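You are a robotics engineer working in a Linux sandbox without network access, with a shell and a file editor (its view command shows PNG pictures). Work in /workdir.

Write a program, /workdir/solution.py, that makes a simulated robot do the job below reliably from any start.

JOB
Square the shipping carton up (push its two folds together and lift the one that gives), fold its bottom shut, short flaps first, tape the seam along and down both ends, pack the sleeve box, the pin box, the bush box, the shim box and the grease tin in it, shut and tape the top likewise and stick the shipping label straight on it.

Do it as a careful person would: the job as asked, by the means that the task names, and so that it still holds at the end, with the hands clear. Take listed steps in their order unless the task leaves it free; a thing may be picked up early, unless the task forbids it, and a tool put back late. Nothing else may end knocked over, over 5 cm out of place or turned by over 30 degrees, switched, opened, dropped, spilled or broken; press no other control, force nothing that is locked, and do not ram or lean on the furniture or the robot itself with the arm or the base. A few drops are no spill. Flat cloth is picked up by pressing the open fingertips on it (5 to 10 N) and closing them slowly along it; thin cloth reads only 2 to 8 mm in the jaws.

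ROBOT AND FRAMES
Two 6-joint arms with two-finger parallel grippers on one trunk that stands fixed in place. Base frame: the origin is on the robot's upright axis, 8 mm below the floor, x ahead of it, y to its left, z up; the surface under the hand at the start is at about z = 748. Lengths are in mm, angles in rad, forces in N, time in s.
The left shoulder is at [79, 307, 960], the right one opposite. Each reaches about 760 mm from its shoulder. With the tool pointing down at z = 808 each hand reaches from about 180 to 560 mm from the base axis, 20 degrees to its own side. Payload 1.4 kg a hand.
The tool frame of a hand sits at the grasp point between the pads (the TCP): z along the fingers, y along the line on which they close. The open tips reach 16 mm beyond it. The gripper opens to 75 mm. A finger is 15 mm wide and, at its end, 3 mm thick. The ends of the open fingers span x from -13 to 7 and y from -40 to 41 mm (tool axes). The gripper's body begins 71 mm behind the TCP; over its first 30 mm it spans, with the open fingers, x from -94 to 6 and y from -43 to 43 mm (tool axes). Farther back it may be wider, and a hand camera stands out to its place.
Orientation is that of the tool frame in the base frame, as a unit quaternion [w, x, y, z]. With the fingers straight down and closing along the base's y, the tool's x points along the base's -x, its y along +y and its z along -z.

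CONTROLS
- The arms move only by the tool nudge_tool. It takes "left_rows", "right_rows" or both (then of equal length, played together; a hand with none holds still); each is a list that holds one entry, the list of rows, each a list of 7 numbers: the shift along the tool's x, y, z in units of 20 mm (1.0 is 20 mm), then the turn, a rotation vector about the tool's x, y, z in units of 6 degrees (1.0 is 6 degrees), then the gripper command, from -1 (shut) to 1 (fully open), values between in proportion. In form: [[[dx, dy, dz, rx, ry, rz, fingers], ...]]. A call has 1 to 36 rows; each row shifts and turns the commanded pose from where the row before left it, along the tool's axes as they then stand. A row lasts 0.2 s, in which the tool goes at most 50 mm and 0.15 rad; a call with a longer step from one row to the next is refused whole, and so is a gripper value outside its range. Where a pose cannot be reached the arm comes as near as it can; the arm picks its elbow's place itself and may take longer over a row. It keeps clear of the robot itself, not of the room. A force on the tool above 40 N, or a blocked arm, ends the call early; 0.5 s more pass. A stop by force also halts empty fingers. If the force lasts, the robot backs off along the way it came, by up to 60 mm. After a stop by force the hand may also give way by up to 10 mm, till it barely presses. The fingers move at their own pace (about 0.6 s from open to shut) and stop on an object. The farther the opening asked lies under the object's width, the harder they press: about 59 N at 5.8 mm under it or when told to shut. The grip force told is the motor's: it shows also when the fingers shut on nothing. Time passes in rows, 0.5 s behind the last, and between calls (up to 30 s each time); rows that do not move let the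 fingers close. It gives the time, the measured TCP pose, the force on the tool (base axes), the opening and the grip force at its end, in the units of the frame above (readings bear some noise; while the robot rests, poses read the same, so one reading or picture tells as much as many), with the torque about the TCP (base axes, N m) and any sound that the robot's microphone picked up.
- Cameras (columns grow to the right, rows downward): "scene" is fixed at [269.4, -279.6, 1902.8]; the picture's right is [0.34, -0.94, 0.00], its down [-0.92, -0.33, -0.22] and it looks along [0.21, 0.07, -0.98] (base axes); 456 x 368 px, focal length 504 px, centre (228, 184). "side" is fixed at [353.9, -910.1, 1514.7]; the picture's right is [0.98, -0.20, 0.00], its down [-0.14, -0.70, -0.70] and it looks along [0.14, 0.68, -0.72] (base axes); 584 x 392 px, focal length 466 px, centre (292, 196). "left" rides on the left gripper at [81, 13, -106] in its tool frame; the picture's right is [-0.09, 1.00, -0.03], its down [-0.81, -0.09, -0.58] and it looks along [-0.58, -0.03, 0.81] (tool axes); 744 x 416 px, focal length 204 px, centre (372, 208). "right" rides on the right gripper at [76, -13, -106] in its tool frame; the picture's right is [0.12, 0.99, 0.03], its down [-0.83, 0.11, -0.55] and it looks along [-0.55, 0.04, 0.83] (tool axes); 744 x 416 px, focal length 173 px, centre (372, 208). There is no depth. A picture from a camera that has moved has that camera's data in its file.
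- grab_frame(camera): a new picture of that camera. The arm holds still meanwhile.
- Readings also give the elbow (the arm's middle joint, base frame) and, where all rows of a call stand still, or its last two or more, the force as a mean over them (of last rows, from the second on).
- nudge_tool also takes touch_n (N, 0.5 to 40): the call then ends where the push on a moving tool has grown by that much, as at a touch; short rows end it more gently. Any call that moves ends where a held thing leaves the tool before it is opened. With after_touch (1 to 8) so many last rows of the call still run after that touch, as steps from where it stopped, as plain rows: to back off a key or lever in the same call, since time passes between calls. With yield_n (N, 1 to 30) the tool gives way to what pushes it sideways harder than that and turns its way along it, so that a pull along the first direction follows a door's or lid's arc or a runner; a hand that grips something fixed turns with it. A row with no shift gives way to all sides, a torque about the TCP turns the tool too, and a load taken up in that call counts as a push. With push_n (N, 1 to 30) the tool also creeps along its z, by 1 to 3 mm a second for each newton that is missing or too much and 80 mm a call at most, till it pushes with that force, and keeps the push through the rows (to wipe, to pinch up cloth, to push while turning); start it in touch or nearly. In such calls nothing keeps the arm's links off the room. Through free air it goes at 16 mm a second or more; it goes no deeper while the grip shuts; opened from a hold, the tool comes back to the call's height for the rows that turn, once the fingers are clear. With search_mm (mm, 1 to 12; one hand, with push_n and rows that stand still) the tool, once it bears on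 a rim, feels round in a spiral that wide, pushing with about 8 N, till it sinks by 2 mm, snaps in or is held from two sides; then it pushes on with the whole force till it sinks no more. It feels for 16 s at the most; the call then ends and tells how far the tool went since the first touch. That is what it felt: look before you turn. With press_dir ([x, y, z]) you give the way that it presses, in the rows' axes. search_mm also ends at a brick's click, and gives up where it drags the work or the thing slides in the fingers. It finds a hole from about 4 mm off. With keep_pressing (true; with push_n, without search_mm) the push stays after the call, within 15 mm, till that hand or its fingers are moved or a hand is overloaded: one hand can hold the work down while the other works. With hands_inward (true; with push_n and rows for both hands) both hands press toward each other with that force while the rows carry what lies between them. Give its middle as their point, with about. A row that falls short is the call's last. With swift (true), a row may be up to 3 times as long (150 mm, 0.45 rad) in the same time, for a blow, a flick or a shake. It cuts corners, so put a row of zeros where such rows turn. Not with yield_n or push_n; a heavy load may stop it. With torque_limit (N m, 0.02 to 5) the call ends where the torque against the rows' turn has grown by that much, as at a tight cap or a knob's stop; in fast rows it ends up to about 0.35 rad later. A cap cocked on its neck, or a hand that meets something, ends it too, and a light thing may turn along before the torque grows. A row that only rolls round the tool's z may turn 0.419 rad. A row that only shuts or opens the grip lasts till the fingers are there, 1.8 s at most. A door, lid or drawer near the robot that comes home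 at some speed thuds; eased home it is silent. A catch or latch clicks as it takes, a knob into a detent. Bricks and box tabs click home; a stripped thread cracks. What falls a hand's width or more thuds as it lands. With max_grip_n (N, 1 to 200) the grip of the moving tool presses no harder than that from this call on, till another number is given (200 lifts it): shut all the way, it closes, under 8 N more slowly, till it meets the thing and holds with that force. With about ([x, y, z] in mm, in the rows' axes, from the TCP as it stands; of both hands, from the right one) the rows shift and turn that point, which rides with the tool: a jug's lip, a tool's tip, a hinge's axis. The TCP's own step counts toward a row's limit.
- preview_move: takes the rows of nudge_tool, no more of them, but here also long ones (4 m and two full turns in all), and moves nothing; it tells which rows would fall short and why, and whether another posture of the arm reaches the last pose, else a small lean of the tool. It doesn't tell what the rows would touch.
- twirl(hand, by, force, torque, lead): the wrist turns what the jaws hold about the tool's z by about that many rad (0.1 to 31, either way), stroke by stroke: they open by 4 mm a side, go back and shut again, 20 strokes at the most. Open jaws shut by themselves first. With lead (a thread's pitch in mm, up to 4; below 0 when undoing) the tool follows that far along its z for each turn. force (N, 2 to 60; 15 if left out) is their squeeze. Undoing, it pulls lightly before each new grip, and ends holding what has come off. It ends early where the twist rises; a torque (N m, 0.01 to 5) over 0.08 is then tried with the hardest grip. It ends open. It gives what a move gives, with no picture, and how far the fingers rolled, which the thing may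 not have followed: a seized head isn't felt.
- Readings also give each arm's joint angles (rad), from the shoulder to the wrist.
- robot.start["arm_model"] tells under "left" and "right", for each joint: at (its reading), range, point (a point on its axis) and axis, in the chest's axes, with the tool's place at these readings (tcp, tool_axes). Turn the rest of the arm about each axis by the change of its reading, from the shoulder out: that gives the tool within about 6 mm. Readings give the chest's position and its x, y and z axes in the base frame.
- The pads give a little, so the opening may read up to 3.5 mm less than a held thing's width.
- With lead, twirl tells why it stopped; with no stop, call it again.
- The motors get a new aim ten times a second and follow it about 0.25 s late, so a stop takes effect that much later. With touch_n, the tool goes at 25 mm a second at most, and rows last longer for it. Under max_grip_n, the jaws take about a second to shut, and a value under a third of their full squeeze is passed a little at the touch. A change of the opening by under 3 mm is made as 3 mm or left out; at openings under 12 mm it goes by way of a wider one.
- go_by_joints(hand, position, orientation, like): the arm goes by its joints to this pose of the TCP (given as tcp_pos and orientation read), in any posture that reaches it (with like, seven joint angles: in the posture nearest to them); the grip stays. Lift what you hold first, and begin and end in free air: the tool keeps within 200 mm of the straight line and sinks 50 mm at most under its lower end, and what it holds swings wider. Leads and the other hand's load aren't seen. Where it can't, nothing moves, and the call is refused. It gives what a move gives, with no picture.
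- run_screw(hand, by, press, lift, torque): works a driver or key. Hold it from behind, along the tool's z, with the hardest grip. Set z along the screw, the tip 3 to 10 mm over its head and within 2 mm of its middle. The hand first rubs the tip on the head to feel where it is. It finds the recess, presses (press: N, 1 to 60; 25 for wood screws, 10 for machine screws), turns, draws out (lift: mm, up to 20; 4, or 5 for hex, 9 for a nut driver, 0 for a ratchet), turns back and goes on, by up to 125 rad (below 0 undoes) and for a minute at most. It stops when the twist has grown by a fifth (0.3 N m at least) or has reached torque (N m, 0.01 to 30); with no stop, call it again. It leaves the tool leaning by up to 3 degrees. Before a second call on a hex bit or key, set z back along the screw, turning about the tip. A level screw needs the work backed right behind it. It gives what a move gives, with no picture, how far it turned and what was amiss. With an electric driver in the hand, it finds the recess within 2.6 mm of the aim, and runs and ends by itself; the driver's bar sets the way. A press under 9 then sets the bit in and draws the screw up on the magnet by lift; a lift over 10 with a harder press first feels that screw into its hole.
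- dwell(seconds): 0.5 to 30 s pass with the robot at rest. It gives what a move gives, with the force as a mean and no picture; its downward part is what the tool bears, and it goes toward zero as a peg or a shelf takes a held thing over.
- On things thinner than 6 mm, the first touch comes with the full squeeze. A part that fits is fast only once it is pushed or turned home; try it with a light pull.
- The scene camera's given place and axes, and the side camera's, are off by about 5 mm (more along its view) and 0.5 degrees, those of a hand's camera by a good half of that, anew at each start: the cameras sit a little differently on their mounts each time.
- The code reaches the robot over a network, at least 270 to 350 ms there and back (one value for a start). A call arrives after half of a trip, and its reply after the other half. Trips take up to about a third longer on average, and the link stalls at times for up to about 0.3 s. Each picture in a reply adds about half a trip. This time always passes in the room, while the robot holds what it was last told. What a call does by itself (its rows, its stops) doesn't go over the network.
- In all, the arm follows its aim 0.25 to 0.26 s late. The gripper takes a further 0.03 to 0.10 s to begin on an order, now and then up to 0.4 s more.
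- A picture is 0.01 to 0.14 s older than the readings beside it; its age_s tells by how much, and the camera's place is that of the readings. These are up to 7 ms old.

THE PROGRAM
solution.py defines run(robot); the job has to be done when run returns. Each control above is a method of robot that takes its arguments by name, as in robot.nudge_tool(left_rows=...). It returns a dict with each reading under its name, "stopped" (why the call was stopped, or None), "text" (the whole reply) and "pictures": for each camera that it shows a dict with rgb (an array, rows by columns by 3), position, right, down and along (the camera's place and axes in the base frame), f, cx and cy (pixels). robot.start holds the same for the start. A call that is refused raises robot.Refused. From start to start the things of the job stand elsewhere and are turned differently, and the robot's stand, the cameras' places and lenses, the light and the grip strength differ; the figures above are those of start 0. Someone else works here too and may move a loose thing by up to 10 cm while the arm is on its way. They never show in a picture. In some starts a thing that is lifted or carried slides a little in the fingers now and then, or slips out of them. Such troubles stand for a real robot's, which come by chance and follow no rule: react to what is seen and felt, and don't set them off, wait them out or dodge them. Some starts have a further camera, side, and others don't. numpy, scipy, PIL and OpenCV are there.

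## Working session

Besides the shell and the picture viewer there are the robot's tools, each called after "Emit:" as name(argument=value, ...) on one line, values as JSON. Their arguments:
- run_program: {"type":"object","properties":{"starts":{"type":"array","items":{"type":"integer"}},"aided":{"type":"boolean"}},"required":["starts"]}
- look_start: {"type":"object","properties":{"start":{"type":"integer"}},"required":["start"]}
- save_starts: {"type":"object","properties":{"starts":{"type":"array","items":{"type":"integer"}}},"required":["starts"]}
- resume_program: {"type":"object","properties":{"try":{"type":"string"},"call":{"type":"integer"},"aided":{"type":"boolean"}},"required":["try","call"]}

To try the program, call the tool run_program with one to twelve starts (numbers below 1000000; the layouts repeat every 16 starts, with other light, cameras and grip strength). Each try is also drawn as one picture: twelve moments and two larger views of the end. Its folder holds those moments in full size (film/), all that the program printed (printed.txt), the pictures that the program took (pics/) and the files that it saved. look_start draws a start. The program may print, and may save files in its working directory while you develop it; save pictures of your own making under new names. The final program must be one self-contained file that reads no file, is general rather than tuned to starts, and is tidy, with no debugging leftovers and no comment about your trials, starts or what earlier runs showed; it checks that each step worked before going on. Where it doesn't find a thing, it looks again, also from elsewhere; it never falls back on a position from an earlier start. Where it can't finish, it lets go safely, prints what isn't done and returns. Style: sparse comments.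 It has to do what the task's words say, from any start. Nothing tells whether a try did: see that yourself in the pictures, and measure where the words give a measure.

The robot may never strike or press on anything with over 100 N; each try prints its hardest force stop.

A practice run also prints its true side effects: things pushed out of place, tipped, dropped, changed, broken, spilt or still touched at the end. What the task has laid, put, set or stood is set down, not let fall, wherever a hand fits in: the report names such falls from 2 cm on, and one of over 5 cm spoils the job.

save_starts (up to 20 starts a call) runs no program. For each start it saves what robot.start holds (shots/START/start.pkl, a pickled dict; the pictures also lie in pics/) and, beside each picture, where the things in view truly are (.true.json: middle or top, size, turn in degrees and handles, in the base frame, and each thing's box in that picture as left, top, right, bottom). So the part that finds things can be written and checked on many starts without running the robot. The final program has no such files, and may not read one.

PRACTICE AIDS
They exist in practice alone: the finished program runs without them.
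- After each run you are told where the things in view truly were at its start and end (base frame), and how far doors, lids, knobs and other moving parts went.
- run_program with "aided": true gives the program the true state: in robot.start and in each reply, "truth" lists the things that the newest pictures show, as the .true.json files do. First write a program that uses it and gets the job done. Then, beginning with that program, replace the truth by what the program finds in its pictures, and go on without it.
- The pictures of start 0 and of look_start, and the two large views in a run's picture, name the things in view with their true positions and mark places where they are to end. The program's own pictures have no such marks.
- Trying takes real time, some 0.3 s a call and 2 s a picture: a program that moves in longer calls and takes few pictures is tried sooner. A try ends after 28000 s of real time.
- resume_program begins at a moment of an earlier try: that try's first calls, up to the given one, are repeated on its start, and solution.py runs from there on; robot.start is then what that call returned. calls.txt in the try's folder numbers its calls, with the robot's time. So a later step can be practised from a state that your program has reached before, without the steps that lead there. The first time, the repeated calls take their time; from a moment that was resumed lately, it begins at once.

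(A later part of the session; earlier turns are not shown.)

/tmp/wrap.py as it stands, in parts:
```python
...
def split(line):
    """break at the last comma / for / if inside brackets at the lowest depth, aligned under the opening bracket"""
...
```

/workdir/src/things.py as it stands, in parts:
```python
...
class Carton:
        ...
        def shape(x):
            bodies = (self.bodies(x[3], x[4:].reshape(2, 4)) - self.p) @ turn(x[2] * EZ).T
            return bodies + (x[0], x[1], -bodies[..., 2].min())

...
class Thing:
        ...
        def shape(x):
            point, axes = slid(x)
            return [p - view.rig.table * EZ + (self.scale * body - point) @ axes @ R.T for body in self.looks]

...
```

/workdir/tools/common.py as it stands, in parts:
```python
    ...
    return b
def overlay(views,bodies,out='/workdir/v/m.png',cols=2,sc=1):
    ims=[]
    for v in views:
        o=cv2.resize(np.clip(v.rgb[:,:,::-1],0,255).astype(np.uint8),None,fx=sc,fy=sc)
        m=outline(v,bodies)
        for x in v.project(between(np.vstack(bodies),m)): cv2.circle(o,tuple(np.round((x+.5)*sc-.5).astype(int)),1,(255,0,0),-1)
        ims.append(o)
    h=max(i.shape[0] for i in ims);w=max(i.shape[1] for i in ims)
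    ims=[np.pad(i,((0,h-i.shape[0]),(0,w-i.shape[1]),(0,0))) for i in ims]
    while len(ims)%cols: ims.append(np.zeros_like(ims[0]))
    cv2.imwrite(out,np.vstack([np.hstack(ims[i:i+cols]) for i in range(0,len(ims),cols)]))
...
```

```bash
cd /workdir && ./build.py final && python3 tools/lint.py; wc solution.py; head -30 solution.py; grep -n "note(\|snap(\|tell(\|ang(\|inhand\|truth\|open(" solution.py | head; sed -n '/    def lay_over/,/    def stow/p' src/job.py | tail -n +11
```

```text
once []
undefined set()
2260 lines; >125: 0 max 120
['# It turns under the fingertips only while it slides.']
  2259  13580 109108 solution.py
"""Squares a flat carton up, folds and tapes its bottom, packs it, shuts and tapes its top and labels it.

The hand cameras calibrate the arms on the flat carton and find all things. Each step is a plan of poses with a free
style, which is searched for reach and clearance, and is checked by sight, feel or sound before the next begins.
"""
import contextlib
import copy
import functools
import math
import re

import cv2
import numpy as np
from scipy.spatial.distance import cdist
from scipy.spatial.transform import Rotation

DEG = math.pi / 180
EX, EY, EZ = np.eye(3)
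SIGN = {"left": -1, "right": 1}
LIMITS = np.array([[-2.583, 3.019], [-1.535, 2.059], [0.035, 3.054],
                   [-1.535, 1.535], [0.035, 3.106], [-2.059, 2.059]])
UPPER, FORE, FORE_BEND, WRIST = 264.0, 252.24, 0.2401, 74.0
HAND = np.array([44.0, 0.0, 166.3])
STIFFNESS = np.array([80.0, 80.0, 80.0, 10.0, 10.0, 10.0])
WRIST_DELAY = np.array([0, 0, 0, 0.6, 0.6, 0.6])
GEAR_GIVE = np.array([0.0008, 0.0012, 0.0006, 0.007, 0.009, 0.008])
USUAL_WEIGHT = np.array([0, 6.0, 5.0, 0.7, 0, 0])


class Failure(Exception):

    def clasp(self, stages, squeeze, low, high):
        """Moves the carton between the left pads and the right fingertips through (held point, turn, lift) stages."""
        carton = self.carton
        u, v, held = carton.seam, carton.ahead, stages[0][0]
        path = [p + (carton.bodies() - held) @ R.T for p, R, _ in stages]
        yaws = [math.atan2(R @ u @ v, R @ u @ u) for _, R, _ in stages]

        def hands(k, style, off=0, force=squeeze):
            p, R, lift = stages[k]
            pitch, spin, up, tilt, lean, roll, follow = style
            pads = R @ turn(spin * DEG * u) @ hand(u, pitch)
            prop = turn((yaws[-1] / 2 + follow * (yaws[k] - yaws[-1] / 2)) * EZ) @ hand(v, tilt, lean, -roll)
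            return {"left": (*tip_at(p + up * EZ - (116 + off) * R @ u, pads, 50), lift * EZ + force * R @ u),
                    "right": (*tip_at(p + up * EZ + (117 + off) * R @ u, prop), lift * EZ - force * R @ u)}

        def plan(*style):
            for k in range(len(stages) - 1, -1, -2):
                yield path[k], hands(k, style)
            for k in (0, -1):
                yield path[k], hands(k, style, 25, 0)

        style = self.arrange(plan, (*low, 0, 25, 0, 0), (*high, 70, 70, 110, 1), "move the carton", np.vstack(path))
        for side, arm in self.arms.items():
            self.travel(arm, *hands(0, style, 25)[side][:3])
        self.move(**hands(0, style, 8, 0), speed=50)
        self.settle(*self.arms.values())
        self.both([hands(0, style, 0, force) for force in range(squeeze + 1)], speed=20)
        for k in range(1, len(stages)):
            self.both([hands(k, style)], speed=50, spin=0.3, rest=1)
        note(ang("w"), self.left.p - self.left.aim[0], self.right.p - self.right.aim[0])
        self.both([hands(-1, style, 0, force) for force in range(squeeze, -1, -1)] + [hands(-1, style, 25, 0)],
                  speed=40)
        self.left.idle = self.right.idle = True
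        before, (p, R, _) = copy.copy(carton), stages[-1]
        carton.p, carton.R = p + R @ (carton.p - held), R @ carton.R
        self.watch(before)

    def true_up(self):
        """Pushes the standing carton's two sharper edges together, each between the fingertips of a hand."""
        carton, skew = self.carton, np.sign(90 * DEG - self.carton.opening)

        def corner(opening):
            point = carton.R @ (LENGTH * EX + skew * WIDTH * vec(math.cos(opening), 0, math.sin(opening))) / 2
            return point * np.sign(point @ carton.seam)

        def fork(s, radius, force, tilt, lean, roll):
            R = hand(carton.ahead, tilt, s * lean, -s * roll)
            span = abs(R[:, 1] @ cross(EZ, out))
            return *tip_at(carton.p + 35 * EZ + s * (radius + 16 - 18 * span) * out, R, 36), -s * force * out

        def hands(style, radius, force=0):
            return {"left": fork(-1, radius, force, *style[:3]), "right": fork(1, radius, force, *style[3:])}

        def plan(*style):
            for _, R, *_ in hands(style, first).values():
                yield 1.3 * abs(R[:, 1] @ cross(EZ, out)) - 1.5 * abs(R[:, 1] @ out) - 0.2
            for blocks, radius in ((carton.bodies(), first + 25), (carton.bodies(), first), ((), last)):
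                yield blocks, hands(style, radius)

        out = unit(corner(carton.opening))
        first, last = np.linalg.norm([corner(carton.opening), corner(90 * DEG)], axis=1)
        style = self.arrange(plan, (-30, 10, -110) * 2, (70, 75, 130) * 2, "true the carton up")
        for side, arm in self.arms.items():
            self.travel(arm, *hands(style, first + 25)[side][:3])
        self.both([hands(style, first), hands(style, last, 1.1)], speed=20, rest=1)
        self.settle(*self.arms.values(), within=3)
        note("  true", ang("w"))
        self.both([hands(style, last + 5), hands(style, first + 25)], speed=30)
        self.left.idle = self.right.idle = True
        before, carton.opening = copy.copy(carton), 90 * DEG
        carton.R = turn(cross(unit(corner(90 * DEG)), out)) @ carton.R
        self.watch(before, opening=0.1)

    def bend(self, poses, first, last, force):
        """Follows the flaps from their first angles (one for each hand), pushing as hard as they turn out to need."""
        arms = [self.arms[side] for side in first]
        floor = vec(*first.values())
        angles, forces, asked = floor, np.full(len(arms), force), floor.min()
        for _ in range(13):
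            steps = np.linspace(asked, min(last, angles.min() + 12 + asked / 6), 5)[1:]
            asked = steps[-1]
            self.move(**{side: [poses(side, max(a, first[side]), 0, f * min(1, max(a, first[side]) / 12))
                                for a in steps]
                         for side, f in zip(first, forces)}, speed=40, rest=1)
            lag = vec(*[(arm.aim[0] - arm.p) @ unit(arm.push) for arm in arms])
            angles, forces = np.maximum(asked, floor) - lag, np.clip(forces + 0.09 * lag, 0.4 * force, 2 * force)
            note(" ", round(asked), angles, forces, ang("lbf", "rbf", "fbf", "kbf") if not self.carton.upper else ang("ltf", "rtf", "ftf", "ktf"))
            if asked == last and angles.min() > last - 3:
                break
        return np.minimum(angles, last)

    def crease(self, toward, goal, force, slope, low, high, aid=None):
        """Folds two opposite flaps at once, so that the pushes cancel. The right hand's flap faces this way."""
        carton, before, ahead = self.carton, copy.deepcopy(self.carton), self.carton.ahead
        hinges = {side: carton.hinge(s * toward) for side, s in SIGN.items()}
        numbers = [hinge[0] for hinge in hinges.values()]
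        start = min(0, *carton.flaps[carton.upper, numbers] / DEG + 5)
        whole = carton.bodies()
        rest = np.delete(whole, [3 * k + 1 + carton.upper for k in numbers + [1, 3]], axis=0)

        def plough(style, side):
            """The tool's axes, and its leading finger edge as inward + i upward and along the seam."""
            s = SIGN[side]
            tilt, lean, roll = np.reshape(style[1:], (2, 3))[int(s > 0)]
            R = hand(ahead, tilt, s * lean, -s * roll)
            edge = min(FINGER_RIDGES @ R.T, key=lambda edge: math.atan2(edge[2], -s * edge @ toward))
            return R, edge @ (1j * EZ - s * toward), edge @ carton.seam

        def pose(style, side, angle, off=0, force=0):
            s, (R, edge, along), tilt = SIGN[side], plough(style, side), max(0, slope - angle) * DEG
            point = on_flap(hinges[side], angle, FLAP - 19 * math.cos(tilt), 19 * math.sin(tilt))
            point += (s * style[0] * min(1, 0.4 + angle / 80) - 19 * along / abs(edge) * (slope > 30)) * carton.seam
            point -= 55 * carton.seam * bool(aid and s < 0)
            inward = -hinges[side][2] * math.cos(max(slope, angle) * DEG) - EZ * math.sin(max(slope, angle) * DEG)
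            return *tip_at(point - (off + 3) * inward, R), force * inward

        def plan(*style):
            yield 1 - style[0] / 80
            for side in SIGN if slope > 30 else ():
                yield 1.1 - abs(90 - np.angle(plough(style, side)[1], deg=True) - slope) / 15
            for blocks, angle, off in ((rest, goal, 0), (whole, start, 20), (rest, 0.6 * goal - 15, 20), (rest, 30, 0),
                                       (rest, 55, 0)):
                yield blocks, {side: pose(style, side, angle, off) for side in SIGN}
            for up in (0, 70) if aid else ():
                yield (), {"left": pose(style, "left", aid), "right": self.bar(up)}

        def touch(*sides):
            for side in sides:
                self.travel(self.arms[side], *poses(side, start, 20)[:3])
            self.move(**{side: poses(side, start, 8) for side in sides}, speed=40)
            self.settle(*[self.arms[side] for side in sides])
            self.move(**{side: poses(side, 0) for side in sides}, speed=20)

        poses = functools.partial(pose, self.arrange(plan, low, high, "fold the flaps"))
        if aid:
            away = self.hold_down(numbers[0], aid, [poses("left", 0, 20), poses("left", aid)])
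            touch("left")
            self.bend(poses, {"left": 0}, aid, force)
            carton.flaps[carton.upper, numbers[0]] = aid * DEG
            self.go(self.right, at(push=NO_PUSH), away, speed=70)
            note("away", ang("ltf", "rtf", "ftf", "ktf"))
            touch("right")
        else:
            touch("left", "right")
        reached = self.bend(poses, {"left": aid or 0, "right": 0}, goal, force)
        self.robot.dwell(seconds=4)
        back = np.linspace(goal, 0.6 * goal - 15, 6)
        self.move(**{side: [poses(side, a, 0, force * max(0, 1 - k / 3)) for k, a in enumerate(back)]
                     + [poses(side, back[-1], 25)] for side in SIGN}, speed=50)
        self.left.idle = self.right.idle = True
        doubts = np.zeros((2, 4))
        carton.flaps[carton.upper, numbers], doubts[carton.upper] = 0.59 * reached * DEG, 0.15
        self.watch(before, flaps=doubts)
        stayed = np.linalg.norm(carton.p - before.p) < 30 and carton.seam @ before.seam > math.cos(0.25)
        return stayed and carton.flaps[carton.upper, numbers].min() > (0.59 * goal - 14) * DEG

    def hold_down(self, number, angle, helpers):
        """Lays the right fingers along both short flaps, clear of a long flap at this angle; gives the way out."""
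        carton, right = self.carton, self.right
        ajar = self.obstacles()
        carton.flaps[carton.upper, 1::2] = 88 * DEG
        flaps = carton.flaps.copy()
        flaps[carton.upper] = np.roll([angle, 150, -7, 150], number) * DEG
        blocks = carton.bodies(flaps=flaps)

        def plan(*style):
            for up in (-10, 30, 70):
                yield blocks, {"right": self.bar(up, *style)}
            for helper in helpers:
                yield (), {"right": self.bar(0, *style), "left": helper}

        style = self.arrange(plan, (-60, -24, -30, -22), (-52, 20, 6, 8), "hold the short flaps down", least=-0.2)
        self.travel(right, *self.bar(70, *style), blocks=ajar)
        self.settle(right, within=2.5)
        self.go(right, (*self.bar(0, *style), -5 * EZ), speed=40, rest=1)
        note("bar", right.p - right.aim[0], ang("ltf", "rtf", "ftf", "ktf"))
        return self.bar(70, *style)

    def bar(self, up, along=-52, across=-3, tilt=-15, heading=-6):
        carton = self.carton
        R = turn(-tilt * DEG * carton.seam) @ turn(heading * DEG * EZ) @ hand(carton.seam, -40)
        return tip_at(carton.p + along * carton.seam + across * carton.ahead + (44 + up) * EZ, R)

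    def fold_short_flaps(self):
        goal = 102 if self.carton.upper else 150
        return self.crease(self.carton.seam, goal, 3.8, 14, (0, *(-10, 15, 60) * 2), (0, *(40, 32, 120) * 2))

    def fold_long_flaps(self):
        aid = 38 if self.carton.upper and self.carton.flaps[1, ::2].max() < 20 * DEG else None
        return self.crease(-self.carton.ahead, 90, 5.2, 58, (0, 10, 48, 50, -35, 10, -30),
                           (40, 55, 65, 130, 10, 65, 50), aid)

    def make_room(self, step):
        """Slides the standing carton aside where a step would be cramped."""
        carton = self.carton
        x, y, yaw = self.site(copy.deepcopy(carton), step, (-50, -60, -12), (50, 60, 12), 0.1)
        with contextlib.suppress(NoRoom):
            self.shift(*carton.p[:2] + (x, y), yaw - carton.turn_to(0) / DEG, 9)

    def shut(self):
        def folded():
            self.make_room(fold)
            return fold(self)

        self.make_room(Packer.fold_short_flaps)
        for _ in attempts(lambda: abs(self.carton.opening / DEG - 90) < 4 or self.carton.upper,
                          "the carton does not stay square"):
            self.true_up()
        for fold in (Packer.fold_short_flaps, Packer.fold_long_flaps):
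            for _ in attempts(folded, "the flaps do not stay folded", 2):
                self.shift(*self.spot, 35)

    def pack(self):
        shim, tin, sleeve, pin, bush = self.items
        floor = 2 * CARD
        for item, side in ((sleeve, -1), (pin, 1)):
            self.stow(item, side * (item.size[0] / 2 + 4), floor)
        for item, side in ((tin, 0), (bush, -1), (shim, 1)):
            self.stow(item, side * (item.size[0] / 2 + tin.size[0] / 2 + 6), floor + pin.size[2])
        self.watch(flaps=[[0], [0.15]])

    @persistent
    def stow(self, item, along, height):
```

Emit:
run_program(starts=[208,210,212,213,214])

```text
start 208: the program ran to its end; ended at 1859 s after 829 calls; force stops 0; side effects: none; picture: runs/105_start208/film.png
truly, at the start (base frame, mm): sleeve box middle [539.0, -131.0, 762.0], turned 173.0 degrees; shipping carton inside top [496.0, -296.0, 826.0], turned -112.0 degrees; pin box middle [407.0, 14.0, 762.0], turned -2.0 degrees; bush box middle [411.0, 147.0, 764.0], turned 132.0 degrees; shim box middle [615.0, 108.0, 761.0], turned -66.0 degrees; grease tin middle [473.0, -54.0, 762.0], turned -70.0 degrees; shipping label middle [618.0, -21.0, 823.0], turned -89.0 degrees; shipping carton left bottom flap middle [472.0, -249.0, 756.0], turned to 0.0 degrees (shut 90.0, open 0.0); shipping carton front bottom flap middle [455.0, -280.0, 749.0], turned to 0.0 degrees (shut 90.0, open 0.0); shipping carton back bottom flap middle [400.0, -419.0, 758.0], turned to 0.0 degrees (shut 90.0, open 0.0); shipping carton left wall middle [549.0, -279.0, 756.0], turned to 2.0 degrees (shut 90.0, open 0.0); shipping carton right bottom flap middle [391.0, -453.0, 752.0], turned to -0.0 degrees (shut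 90.0, open 0.0); shipping carton back wall middle [480.0, -451.0, 758.0], turned to 178.0 degrees (shut 90.0, open 0.0); shipping carton left top flap middle [625.0, -310.0, 756.0], turned to 0.0 degrees (shut 90.0, open 0.0); shipping carton front top flap middle [616.0, -344.0, 749.0], turned to 0.0 degrees (shut 90.0, open 0.0); shipping carton back top flap middle [560.0, -483.0, 758.0], turned to 0.0 degrees (shut 90.0, open 0.0)
truly, at the end (base frame, mm): shipping carton middle [503.0, -174.0, 797.0], turned -52.0 degrees; sleeve box middle [410.0, -188.0, 769.0], turned -53.0 degrees; shipping carton inside top [442.0, -221.0, 755.0], turned -52.0 degrees; pin box middle [468.0, -261.0, 769.0], turned -52.0 degrees; bush box middle [403.0, -175.0, 799.0], turned -52.0 degrees; shim box middle [477.0, -272.0, 796.0], turned -52.0 degrees; grease tin middle [441.0, -223.0, 797.0], turned 61.0 degrees; shipping label middle [468.0, -204.0, 848.0], turned -142.0 degrees; shipping carton back top flap middle [412.0, -245.0, 846.0], turned to 90.1 degrees (shut 90.0, open 0.0); shipping carton back wall middle [382.0, -269.0, 797.0], turned to 90.2 degrees (shut 90.0, open 0.0); shipping carton right top flap middle [487.0, -280.0, 842.0], turned to 90.0 degrees (shut 90.0, open 0.0); shipping carton left top flap middle [397.0, -163.0, 842.0], turned to 90.0 degrees (shut 90.0, open 0.0); shipping carton back bottom flap middle [412.0, -245.0, 749.0], turned to 90.0 degrees (shut 90.0, open 0.0); shipping carton front top flap middle [473.0, -198.0, 845.0], turned to 90.3 degrees (shut 90.0, open 0.0); shipping carton right bottom flap middle [487.0, -280.0, 753.0], turned to 89.7 degrees (shut 90.0, open 0.0); shipping carton left wall middle [374.0, -133.0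, 797.0], turned to 89.8 degrees (shut 90.0, open 0.0)
truly, parts that move: shipping carton left bottom flap turns from 90 (shut) to 0 (open) degrees: 0 at the start, 0 to 151.9 on the way, 89.7 at the end; shipping carton front bottom flap turns from 90 (shut) to 0 (open) degrees: 0 at the start, 0 to 90.4 on the way, 90 at the end; shipping carton back bottom flap turns from 90 (shut) to 0 (open) degrees: 0 at the start, -1.2 to 90.4 on the way, 90 at the end; shipping carton left wall turns from 90 (shut) to 0 (open) degrees: 2 at the start, 2 to 135 on the way, 89.8 at the end; shipping carton right bottom flap turns from 90 (shut) to 0 (open) degrees: -0 at the start, -0 to 153.3 on the way, 89.7 at the end; shipping carton back wall turns from 90 (shut) to 0 (open) degrees: 178 at the start, 45 to 178 on the way, 90.2 at the end; shipping carton left top flap turns from 90 (shut) to 0 (open) degrees: 0 at the start, -1 to 109.6 on the way, 90 at the end; shipping carton front top flap turns from 90 (shut) to 0 (open) degrees: 0 at the start, -0.3 to 90.3 on the way, 90.3 at the end

start 210: the program ran to its end; ended at 1615 s after 704 calls; force stops 0; side effects: none; picture: runs/105_start210/film.png
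truly, at the start (base frame, mm): shipping carton middle [452.0, -118.0, 738.0], turned -111.0 degrees; sleeve box middle [364.0, 115.0, 750.0], turned -141.0 degrees; shipping carton inside top [413.0, -103.0, 815.0], turned -111.0 degrees; pin box middle [502.0, 46.0, 750.0], turned 117.0 degrees; bush box middle [391.0, 256.0, 752.0], turned -5.0 degrees; shim box middle [544.0, 218.0, 749.0], turned 162.0 degrees; grease tin middle [460.0, 213.0, 752.0], turned -175.0 degrees; shipping label middle [599.0, 92.0, 811.0], turned -94.0 degrees; shipping carton back bottom flap middle [317.0, -226.0, 747.0], turned to 0.0 degrees (shut 90.0, open 0.0); shipping carton front bottom flap middle [372.0, -87.0, 738.0], turned to 0.0 degrees (shut 90.0, open 0.0); shipping carton left bottom flap middle [388.0, -55.0, 744.0], turned to 0.0 degrees (shut 90.0, open 0.0); shipping carton right bottom flap middle [308.0, -260.0, 740.0], turned to -0.0 degrees (shut 90.0, open 0.0); shipping carton back wall middle [397.0, -258.0, 747.0], turned to 178.0 degrees (shut 90.0, open 0.0); shipping carton left wall middle [465.0, -85.0, 744.0], turned to 2.0 degrees (shut 90.0, open 0.0); shipping carton right wall middle [384.0, -291.0, 740.0], turned to 2.0 degrees (shut 90.0, open 0.0); shipping carton back top flap middle [478.0, -289.0, 747.0], turned to 0.0 degrees (shut 90.0, open 0.0)
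truly, at the end (base frame, mm): shipping carton middle [483.0, -182.0, 786.0], turned -79.0 degrees; sleeve box middle [398.0, -150.0, 757.0], turned -79.0 degrees; shipping carton inside top [407.0, -196.0, 744.0], turned -79.0 degrees; pin box middle [415.0, -239.0, 757.0], turned -79.0 degrees; bush box middle [395.0, -133.0, 786.0], turned -79.0 degrees; shim box middle [419.0, -257.0, 783.0], turned -79.0 degrees; grease tin middle [406.0, -200.0, 786.0], turned 39.0 degrees; shipping label middle [599.0, 92.0, 811.0], turned -94.0 degrees; shipping carton back top flap middle [332.0, -204.0, 872.0], turned to 1.4 degrees (shut 90.0, open 0.0); shipping carton right top flap middle [422.0, -266.0, 840.0], turned to 75.1 degrees (shut 90.0, open 0.0); shipping carton right wall middle [427.0, -303.0, 786.0], turned to 92.2 degrees (shut 90.0, open 0.0); red tape gun middle [395.0, -577.0, 765.0], turned 31.0 degrees; shipping carton back wall middle [331.0, -204.0, 786.0], turned to 87.8 degrees (shut 90.0, open 0.0); shipping carton right bottom flap middle [422.0, -265.0, 742.0], turned to 89.7 degrees (shut 90.0, open 0.0); shipping carton front top flap middle [482.0, -182.0, 872.0], turned to 1.2 degrees (shut 90.0, open 0.0); shipping carton back bottom flap middle [368.0, -197.0, 738.0], turned to 90.0 degrees (shut 90.0, open 0.0)
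truly, parts that move: shipping carton back bottom flap turns from 90 (shut) to 0 (open) degrees: 0 at the start, -1.6 to 90.4 on the way, 90 at the end; shipping carton front bottom flap turns from 90 (shut) to 0 (open) degrees: 0 at the start, 0 to 90.3 on the way, 90 at the end; shipping carton left bottom flap turns from 90 (shut) to 0 (open) degrees: 0 at the start, 0 to 151.3 on the way, 89.7 at the end; shipping carton right bottom flap turns from 90 (shut) to 0 (open) degrees: -0 at the start, -0 to 151.6 on the way, 89.7 at the end; shipping carton back wall turns from 90 (shut) to 0 (open) degrees: 178 at the start, 45 to 178 on the way, 87.8 at the end; shipping carton left wall turns from 90 (shut) to 0 (open) degrees: 2 at the start, 2 to 92.4 on the way, 92.2 at the end; shipping carton right wall turns from 90 (shut) to 0 (open) degrees: 2 at the start, 2 to 135 on the way, 92.2 at the end; shipping carton back top flap turns from 90 (shut) to 0 (open) degrees: 0 at the start, 0 to 2.1 on the way, 1.4 at the end
Stopped because the flaps do not stay folded. Not done: folding the top, taping the top, labelling.

start 212: the program ran to its end; ended at 1890 s after 853 calls; force stops 0; side effects: none; picture: runs/105_start212/film.png
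truly, at the start (base frame, mm): shipping carton middle [514.0, -278.0, 736.0], turned -103.0 degrees; sleeve box middle [499.0, -81.0, 749.0], turned -20.0 degrees; shipping carton inside top [473.0, -268.0, 812.0], turned -103.0 degrees; pin box middle [578.0, 187.0, 749.0], turned 3.0 degrees; bush box middle [423.0, 118.0, 751.0], turned -154.0 degrees; shim box middle [528.0, 56.0, 748.0], turned 34.0 degrees; grease tin middle [566.0, -31.0, 749.0], turned 101.0 degrees; shipping label middle [689.0, 29.0, 809.0], turned -90.0 degrees; shipping carton left bottom flap middle [442.0, -225.0, 742.0], turned to 0.0 degrees (shut 90.0, open 0.0); shipping carton front bottom flap middle [430.0, -258.0, 736.0], turned to 0.0 degrees (shut 90.0, open 0.0); shipping carton left wall middle [523.0, -244.0, 742.0], turned to 2.0 degrees (shut 90.0, open 0.0); shipping carton back bottom flap middle [396.0, -404.0, 745.0], turned to 0.0 degrees (shut 90.0, open 0.0); shipping carton back wall middle [480.0, -424.0, 745.0], turned to 178.0 degrees (shut 90.0, open 0.0); shipping carton left top flap middle [603.0, -263.0, 742.0], turned to 0.0 degrees (shut 90.0, open 0.0); shipping carton front top flap middle [598.0, -298.0, 736.0], turned to 0.0 degrees (shut 90.0, open 0.0); shipping carton back top flap middle [564.0, -444.0, 745.0], turned to 0.0 degrees (shut 90.0, open 0.0)
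truly, at the end (base frame, mm): shipping carton middle [540.0, -165.0, 784.0], turned -51.0 degrees; sleeve box middle [447.0, -179.0, 756.0], turned 129.0 degrees; shipping carton inside top [480.0, -213.0, 742.0], turned -51.0 degrees; pin box middle [514.0, -254.0, 756.0], turned -51.0 degrees; bush box middle [441.0, -164.0, 788.0], turned 128.0 degrees; shim box middle [516.0, -263.0, 785.0], turned -52.0 degrees; grease tin middle [478.0, -217.0, 786.0], turned 136.0 degrees; shipping label middle [507.0, -190.0, 835.0], turned -141.0 degrees; shipping carton back top flap middle [449.0, -236.0, 832.0], turned to 90.1 degrees (shut 90.0, open 0.0); shipping carton back wall middle [419.0, -260.0, 784.0], turned to 89.5 degrees (shut 90.0, open 0.0); shipping carton right top flap middle [526.0, -270.0, 828.0], turned to 90.0 degrees (shut 90.0, open 0.0); shipping carton left top flap middle [433.0, -155.0, 828.0], turned to 90.0 degrees (shut 90.0, open 0.0); shipping carton back bottom flap middle [449.0, -236.0, 736.0], turned to 90.0 degrees (shut 90.0, open 0.0); shipping carton front top flap middle [510.0, -189.0, 832.0], turned to 90.3 degrees (shut 90.0, open 0.0); shipping carton left wall middle [410.0, -125.0, 784.0], turned to 90.5 degrees (shut 90.0, open 0.0); shipping carton left bottom flap middle [433.0, -155.0, 739.0], turned to 89.7 degrees (shut 90.0, open 0.0)
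truly, parts that move: shipping carton left bottom flap turns from 90 (shut) to 0 (open) degrees: 0 at the start, 0 to 150 on the way, 89.7 at the end; shipping carton front bottom flap turns from 90 (shut) to 0 (open) degrees: 0 at the start, 0 to 90.4 on the way, 90 at the end; shipping carton left wall turns from 90 (shut) to 0 (open) degrees: 2 at the start, 2 to 135 on the way, 90.5 at the end; shipping carton back bottom flap turns from 90 (shut) to 0 (open) degrees: 0 at the start, -1.1 to 90.4 on the way, 90 at the end; shipping carton back wall turns from 90 (shut) to 0 (open) degrees: 178 at the start, 45 to 178 on the way, 89.5 at the end; shipping carton left top flap turns from 90 (shut) to 0 (open) degrees: 0 at the start, -0.3 to 106.4 on the way, 90 at the end; shipping carton front top flap turns from 90 (shut) to 0 (open) degrees: 0 at the start, -0.5 to 90.3 on the way, 90.3 at the end; shipping carton back top flap turns from 90 (shut) to 0 (open) degrees: 0 at the start, 0 to 90.3 on the way, 90.1 at the end

start 213: the program ran to its end; ended at 1693 s after 719 calls; force stops 0; side effects: none; picture: runs/105_start213/film.png
truly, at the start (base frame, mm): shipping carton middle [347.0, -76.0, 751.0], turned -85.0 degrees; sleeve box middle [289.0, 115.0, 764.0], turned -4.0 degrees; shipping carton inside top [305.0, -80.0, 828.0], turned -85.0 degrees; pin box middle [309.0, 198.0, 764.0], turned 24.0 degrees; bush box middle [371.0, 390.0, 766.0], turned 45.0 degrees; shim box middle [406.0, 299.0, 762.0], turned -170.0 degrees; grease tin middle [262.0, 263.0, 764.0], turned -141.0 degrees; shipping label middle [432.0, 133.0, 824.0], turned -79.0 degrees; shipping carton left bottom flap middle [262.0, -48.0, 757.0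], turned to 0.0 degrees (shut 90.0, open 0.0); shipping carton front bottom flap middle [261.0, -84.0, 751.0], turned to 0.0 degrees (shut 90.0, open 0.0); shipping carton left wall middle [344.0, -41.0, 757.0], turned to 2.0 degrees (shut 90.0, open 0.0); shipping carton left top flap middle [426.0, -34.0, 757.0], turned to 0.0 degrees (shut 90.0, open 0.0); shipping carton front top flap middle [433.0, -69.0, 751.0], turned to 0.0 degrees (shut 90.0, open 0.0); shipping carton back bottom flap middle [274.0, -233.0, 760.0], turned to 0.0 degrees (shut 90.0, open 0.0); shipping carton back wall middle [360.0, -226.0, 760.0], turned to 178.0 degrees (shut 90.0, open 0.0); label feeder middle [457.0, 138.0, 787.0], turned -79.0 degrees
truly, at the end (base frame, mm): shipping carton middle [504.0, -168.0, 799.0], turned -51.0 degrees; sleeve box middle [413.0, -181.0, 771.0], turned 128.0 degrees; shipping carton inside top [445.0, -217.0, 757.0], turned -51.0 degrees; pin box middle [472.0, -258.0, 771.0], turned -50.0 degrees; bush box middle [401.0, -167.0, 802.0], turned 129.0 degrees; shim box middle [479.0, -269.0, 798.0], turned 131.0 degrees; grease tin middle [441.0, -220.0, 800.0], turned 9.0 degrees; shipping label middle [435.0, 165.0, 824.0], turned -90.0 degrees; shipping carton back top flap middle [407.0, -245.0, 871.0], turned to 51.9 degrees (shut 90.0, open 0.0); shipping carton back wall middle [384.0, -264.0, 799.0], turned to 89.6 degrees (shut 90.0, open 0.0); shipping carton right top flap middle [491.0, -273.0, 845.0], turned to 87.5 degrees (shut 90.0, open 0.0); shipping carton left top flap middle [398.0, -159.0, 845.0], turned to 87.5 degrees (shut 90.0, open 0.0); shipping carton right wall middle [515.0, -303.0, 799.0], turned to 90.4 degrees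 (shut 90.0, open 0.0); shipping carton back bottom flap middle [414.0, -240.0, 751.0], turned to 90.0 degrees (shut 90.0, open 0.0); shipping carton front top flap middle [481.0, -187.0, 870.0], turned to 52.3 degrees (shut 90.0, open 0.0); shipping carton right bottom flap middle [491.0, -273.0, 755.0], turned to 89.7 degrees (shut 90.0, open 0.0)
truly, parts that move: shipping carton left bottom flap turns from 90 (shut) to 0 (open) degrees: 0 at the start, -0.7 to 150.8 on the way, 89.7 at the end; shipping carton front bottom flap turns from 90 (shut) to 0 (open) degrees: 0 at the start, -0.2 to 90.4 on the way, 90 at the end; shipping carton left wall turns from 90 (shut) to 0 (open) degrees: 2 at the start, 2 to 92.4 on the way, 90.4 at the end; shipping carton left top flap turns from 90 (shut) to 0 (open) degrees: 0 at the start, -0.1 to 108.2 on the way, 87.5 at the end; shipping carton front top flap turns from 90 (shut) to 0 (open) degrees: 0 at the start, -0.1 to 90.3 on the way, 52.3 at the end; shipping carton back bottom flap turns from 90 (shut) to 0 (open) degrees: 0 at the start, -1 to 90.4 on the way, 90 at the end; shipping carton back wall turns from 90 (shut) to 0 (open) degrees: 178 at the start, 45 to 178 on the way, 89.6 at the end; shipping carton right bottom flap turns from 90 (shut) to 0 (open) degrees: -0 at the start, -1.6 to 151.1 on the way, 89.7 at the end
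Stopped because the tape gun is not to be found. Not done: taping the top, labelling.

start 214: the program ran to its end; ended at 1764 s after 745 calls; force stops 0; side effects: none; picture: runs/105_start214/film.png
truly, at the start (base frame, mm): shipping carton middle [510.0, -92.0, 750.0], turned -80.0 degrees; sleeve box middle [406.0, 142.0, 762.0], turned -83.0 degrees; shipping carton inside top [469.0, -99.0, 826.0], turned -80.0 degrees; pin box middle [507.0, 183.0, 762.0], turned 64.0 degrees; bush box middle [390.0, 277.0, 764.0], turned 160.0 degrees; shim box middle [563.0, 117.0, 761.0], turned 174.0 degrees; grease tin middle [547.0, 291.0, 763.0], turned 33.0 degrees; shipping label middle [667.0, 138.0, 823.0], turned -92.0 degrees; shipping carton left bottom flap middle [423.0, -72.0, 756.0], turned to 0.0 degrees (shut 90.0, open 0.0); shipping carton front bottom flap middle [426.0, -107.0, 750.0], turned to 0.0 degrees (shut 90.0, open 0.0); shipping carton back bottom flap middle [453.0, -255.0, 759.0], turned to 0.0 degrees (shut 90.0, open 0.0); shipping carton left wall middle [504.0, -57.0, 756.0], turned to 2.0 degrees (shut 90.0, open 0.0); shipping carton right bottom flap middle [463.0, -289.0, 752.0], turned to -0.0 degrees (shut 90.0, open 0.0); shipping carton back wall middle [538.0, -239.0, 759.0], turned to 178.0 degrees (shut 90.0, open 0.0); shipping carton right wall middle [544.0, -274.0, 752.0], turned to 2.0 degrees (shut 90.0, open 0.0); shipping carton left top flap middle [585.0, -42.0, 756.0], turned to 0.0 degrees (shut 90.0, open 0.0)
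truly, at the end (base frame, mm): shipping carton middle [528.0, -163.0, 798.0], turned -51.0 degrees; shipping carton inside top [468.0, -212.0, 756.0], turned -51.0 degrees; pin box middle [498.0, -250.0, 769.0], turned -50.0 degrees; bush box middle [427.0, -164.0, 800.0], turned -50.0 degrees; shim box middle [501.0, -262.0, 797.0], turned -49.0 degrees; grease tin middle [465.0, -214.0, 799.0], turned -12.0 degrees; shipping label middle [491.0, -184.0, 848.0], turned -141.0 degrees; shipping carton back wall middle [408.0, -259.0, 798.0], turned to 89.5 degrees (shut 90.0, open 0.0); shipping carton back top flap middle [437.0, -235.0, 846.0], turned to 90.1 degrees (shut 90.0, open 0.0); shipping carton right top flap middle [515.0, -268.0, 842.0], turned to 90.0 degrees (shut 90.0, open 0.0); shipping carton left top flap middle [421.0, -154.0, 842.0], turned to 90.0 degrees (shut 90.0, open 0.0); shipping carton back bottom flap middle [437.0, -235.0, 750.0], turned to 90.0 degrees (shut 90.0, open 0.0); shipping carton right wall middle [539.0, -298.0, 798.0], turned to 90.5 degrees (shut 90.0, open 0.0); shipping carton front top flap middle [498.0, -187.0, 846.0], turned to 90.3 degrees (shut 90.0, open 0.0); red tape gun middle [535.0, -493.0, 777.0], turned -20.0 degrees; shipping carton right bottom flap middle [515.0, -268.0, 753.0], turned to 89.7 degrees (shut 90.0, open 0.0)
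truly, parts that move: shipping carton left bottom flap turns from 90 (shut) to 0 (open) degrees: 0 at the start, 0 to 152.8 on the way, 89.7 at the end; shipping carton front bottom flap turns from 90 (shut) to 0 (open) degrees: 0 at the start, 0 to 90.4 on the way, 90 at the end; shipping carton back bottom flap turns from 90 (shut) to 0 (open) degrees: 0 at the start, -2.3 to 90.4 on the way, 90 at the end; shipping carton left wall turns from 90 (shut) to 0 (open) degrees: 2 at the start, 2 to 119.6 on the way, 90.5 at the end; shipping carton right bottom flap turns from 90 (shut) to 0 (open) degrees: -0 at the start, -0 to 151 on the way, 89.7 at the end; shipping carton back wall turns from 90 (shut) to 0 (open) degrees: 178 at the start, 45 to 178 on the way, 89.5 at the end; shipping carton right wall turns from 90 (shut) to 0 (open) degrees: 2 at the start, 2 to 135 on the way, 90.5 at the end; shipping carton left top flap turns from 90 (shut) to 0 (open) degrees: 0 at the start, -0.8 to 107.4 on the way, 90 at the end
```

View /workdir/runs/105_start210/film.png

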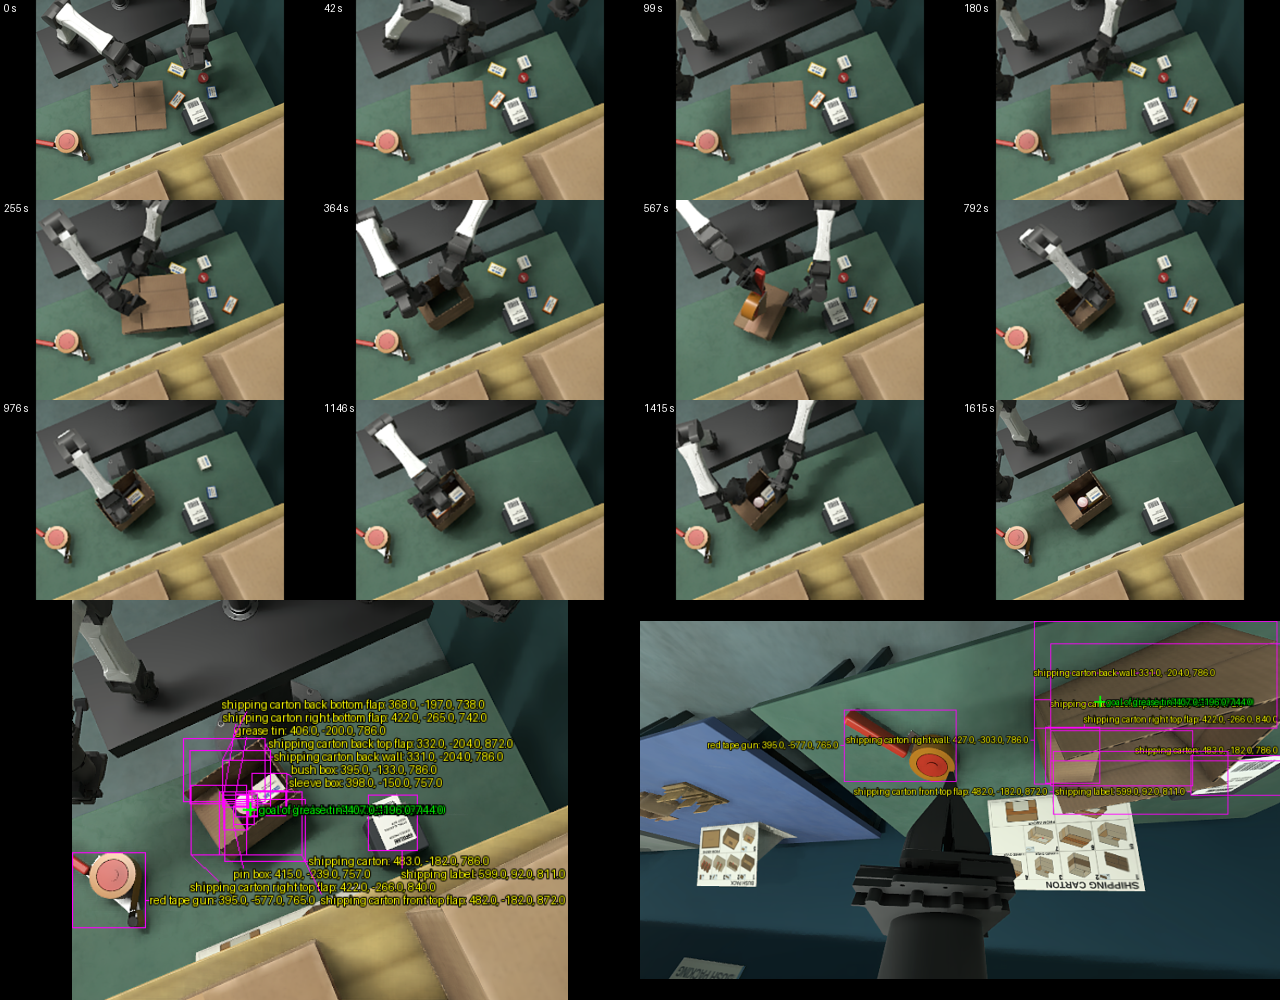

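View /workdir/runs/105_start213/film.png

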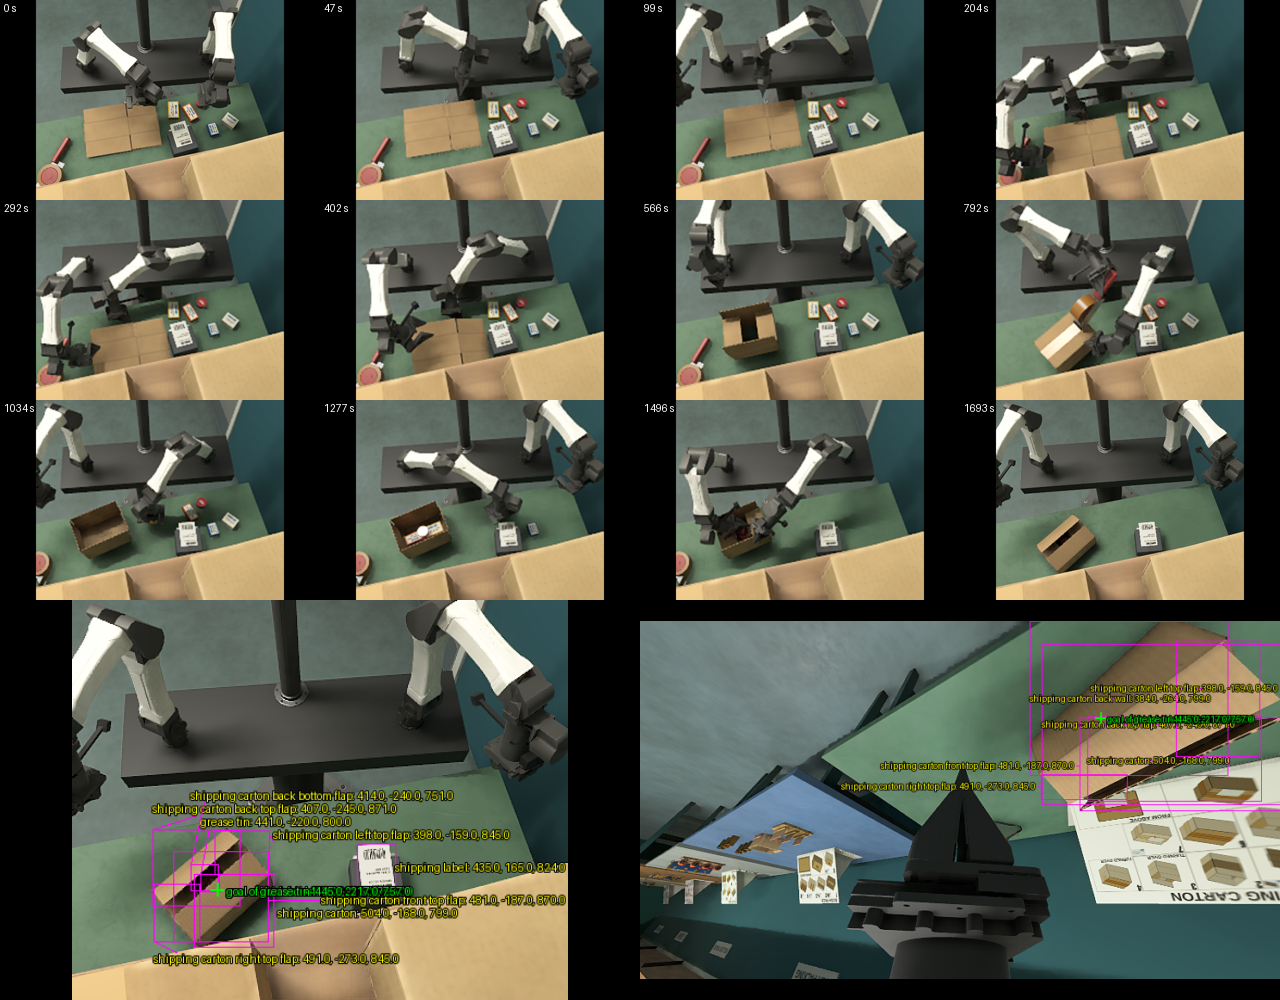

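```bash
cd /workdir; ls runs/105_start210; ls runs/105_start210/pics | grep png | tail -22 | tr '\n' ' '; ls runs/105_start213/pics | grep png | tail -20 | tr '\n' ' '; tail -42 runs/105_start213/calls.txt | awk '{printf "%s %s %s; ",$1,$2,substr($4,1,4)}'; cat runs/105_start210/pics/$(ls runs/105_start210/pics | grep json | tail -1) | tr -d ' \n' | cut -c1-400
```

```text
calls.txt
film
film.png
pics
printed.txt
solution.py
465_left.png 477_left.png 490_right.png 502_right.png 511_right.png 513_left.png 527_left.png 538_right.png 553_right.png 565_right.png 567_right.png 570_left.png 592_right.png 594_left.png 645_right.png 647_left.png 692_right.png 694_left.png 709_right.png 711_left.png 757_right.png 759_left.png 653_right.png 655_right.png 659_left.png 678_right.png 680_left.png 709_right.png 711_left.png 726_right.png 728_left.png 730_right.png 755_right.png 757_right.png 760_right.png 762_right.png 766_left.png 767_right.png 769_left.png 770_right.png 772_left.png 773_right.png 678 1607.0 nudg; 679 1608.3 nudg; 680 1609.6 nudg; 681 1611.0 nudg; 682 1612.2 nudg; 683 1614.5 nudg; 684 1616.2 nudg; 685 1621.8 nudg; 686 1628.0 nudg; 687 1629.3 nudg; 688 1630.5 nudg; 689 1631.8 nudg; 690 1633.2 nudg; 691 1637.1 nudg; 692 1641.9 nudg; 693 1643.0 go_b; 694 1644.1 go_b; 695 1645.2 nudg; 696 1646.3 nudg; 697 1649.1 nudg; 698 1649.4 grab; 699 1655.5 nudg; 700 1655.9 grab; 701 1658.5 nudg; 702 1658.8 grab; 703 1663.9 nudg; 704 1664.2 grab; 705 1670.7 nudg; 706 1673.8 nudg; 707 1677.1 nudg; 708 1677.5 grab; 709 1678.0 grab; 710 1680.5 nudg; 711 1680.9 grab; 712 1681.4 grab; 713 1683.9 nudg; 714 1684.3 grab; 715 1684.9 grab; 716 1686.9 nudg; 717 1688.0 nudg; 718 1689.9 nudg; 719 1692.8 nudg; {"position":[389.5,23.0,1003.3],"right":[0.8246,-0.3716,0.4265],"down":[-0.562,-0.4524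,0.6924],"along":[-0.0644,-0.8107,-0.5819],"f":207.8,"cx":372.0,"cy":208.0,"age_s":0.107}
```

```bash
cd /workdir && cat > tools/pics.py <<'E'
import sys,glob,cv2,numpy as np
r,s=sys.argv[1].split(':');sc=float(sys.argv[2]);ims=[]
for n in sys.argv[3:]:
    f=glob.glob(f'/workdir/runs/{r}_start{s}/pics/{n}_*.png')[0];i=cv2.resize(cv2.imread(f),None,fx=sc,fy=sc,interpolation=cv2.INTER_AREA);i=(255*(i/255)**.75).astype(np.uint8)
    cv2.putText(i,n,(3,14),0,.5,(0,255,255));ims.append(i)
c=int(1250/ims[0].shape[1])
while len(ims)%c: ims.append(0*ims[0])
cv2.imwrite('/workdir/v/m.png',np.vstack([np.hstack(ims[k:k+c]) for k in range(0,len(ims),c)]))
E
python3 tools/pics.py 105:213 0.55 730 755 757 760 762 767; cp v/m.png v/a.png; python3 tools/pics.py 105:210 0.55 567 570 592 594 645 647; sed -n '660,680p' runs/105_start213/calls.txt | awk '{printf "%s %s %s; ",$1,$2,substr($4,1,4)}'
```

```text
660 1567.0 nudg; 661 1568.3 nudg; 662 1571.2 nudg; 663 1573.0 nudg; 664 1574.6 nudg; 665 1576.3 nudg; 666 1578.0 nudg; 667 1581.4 nudg; 668 1586.5 nudg; 669 1586.9 grab; 670 1592.7 nudg; 671 1593.1 grab; 672 1599.1 nudg; 673 1599.5 grab; 674 1601.4 nudg; 675 1602.7 nudg; 676 1604.0 nudg; 677 1605.3 nudg; 678 1607.0 nudg; 679 1608.3 nudg; 680 1609.6 nudg; 
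```

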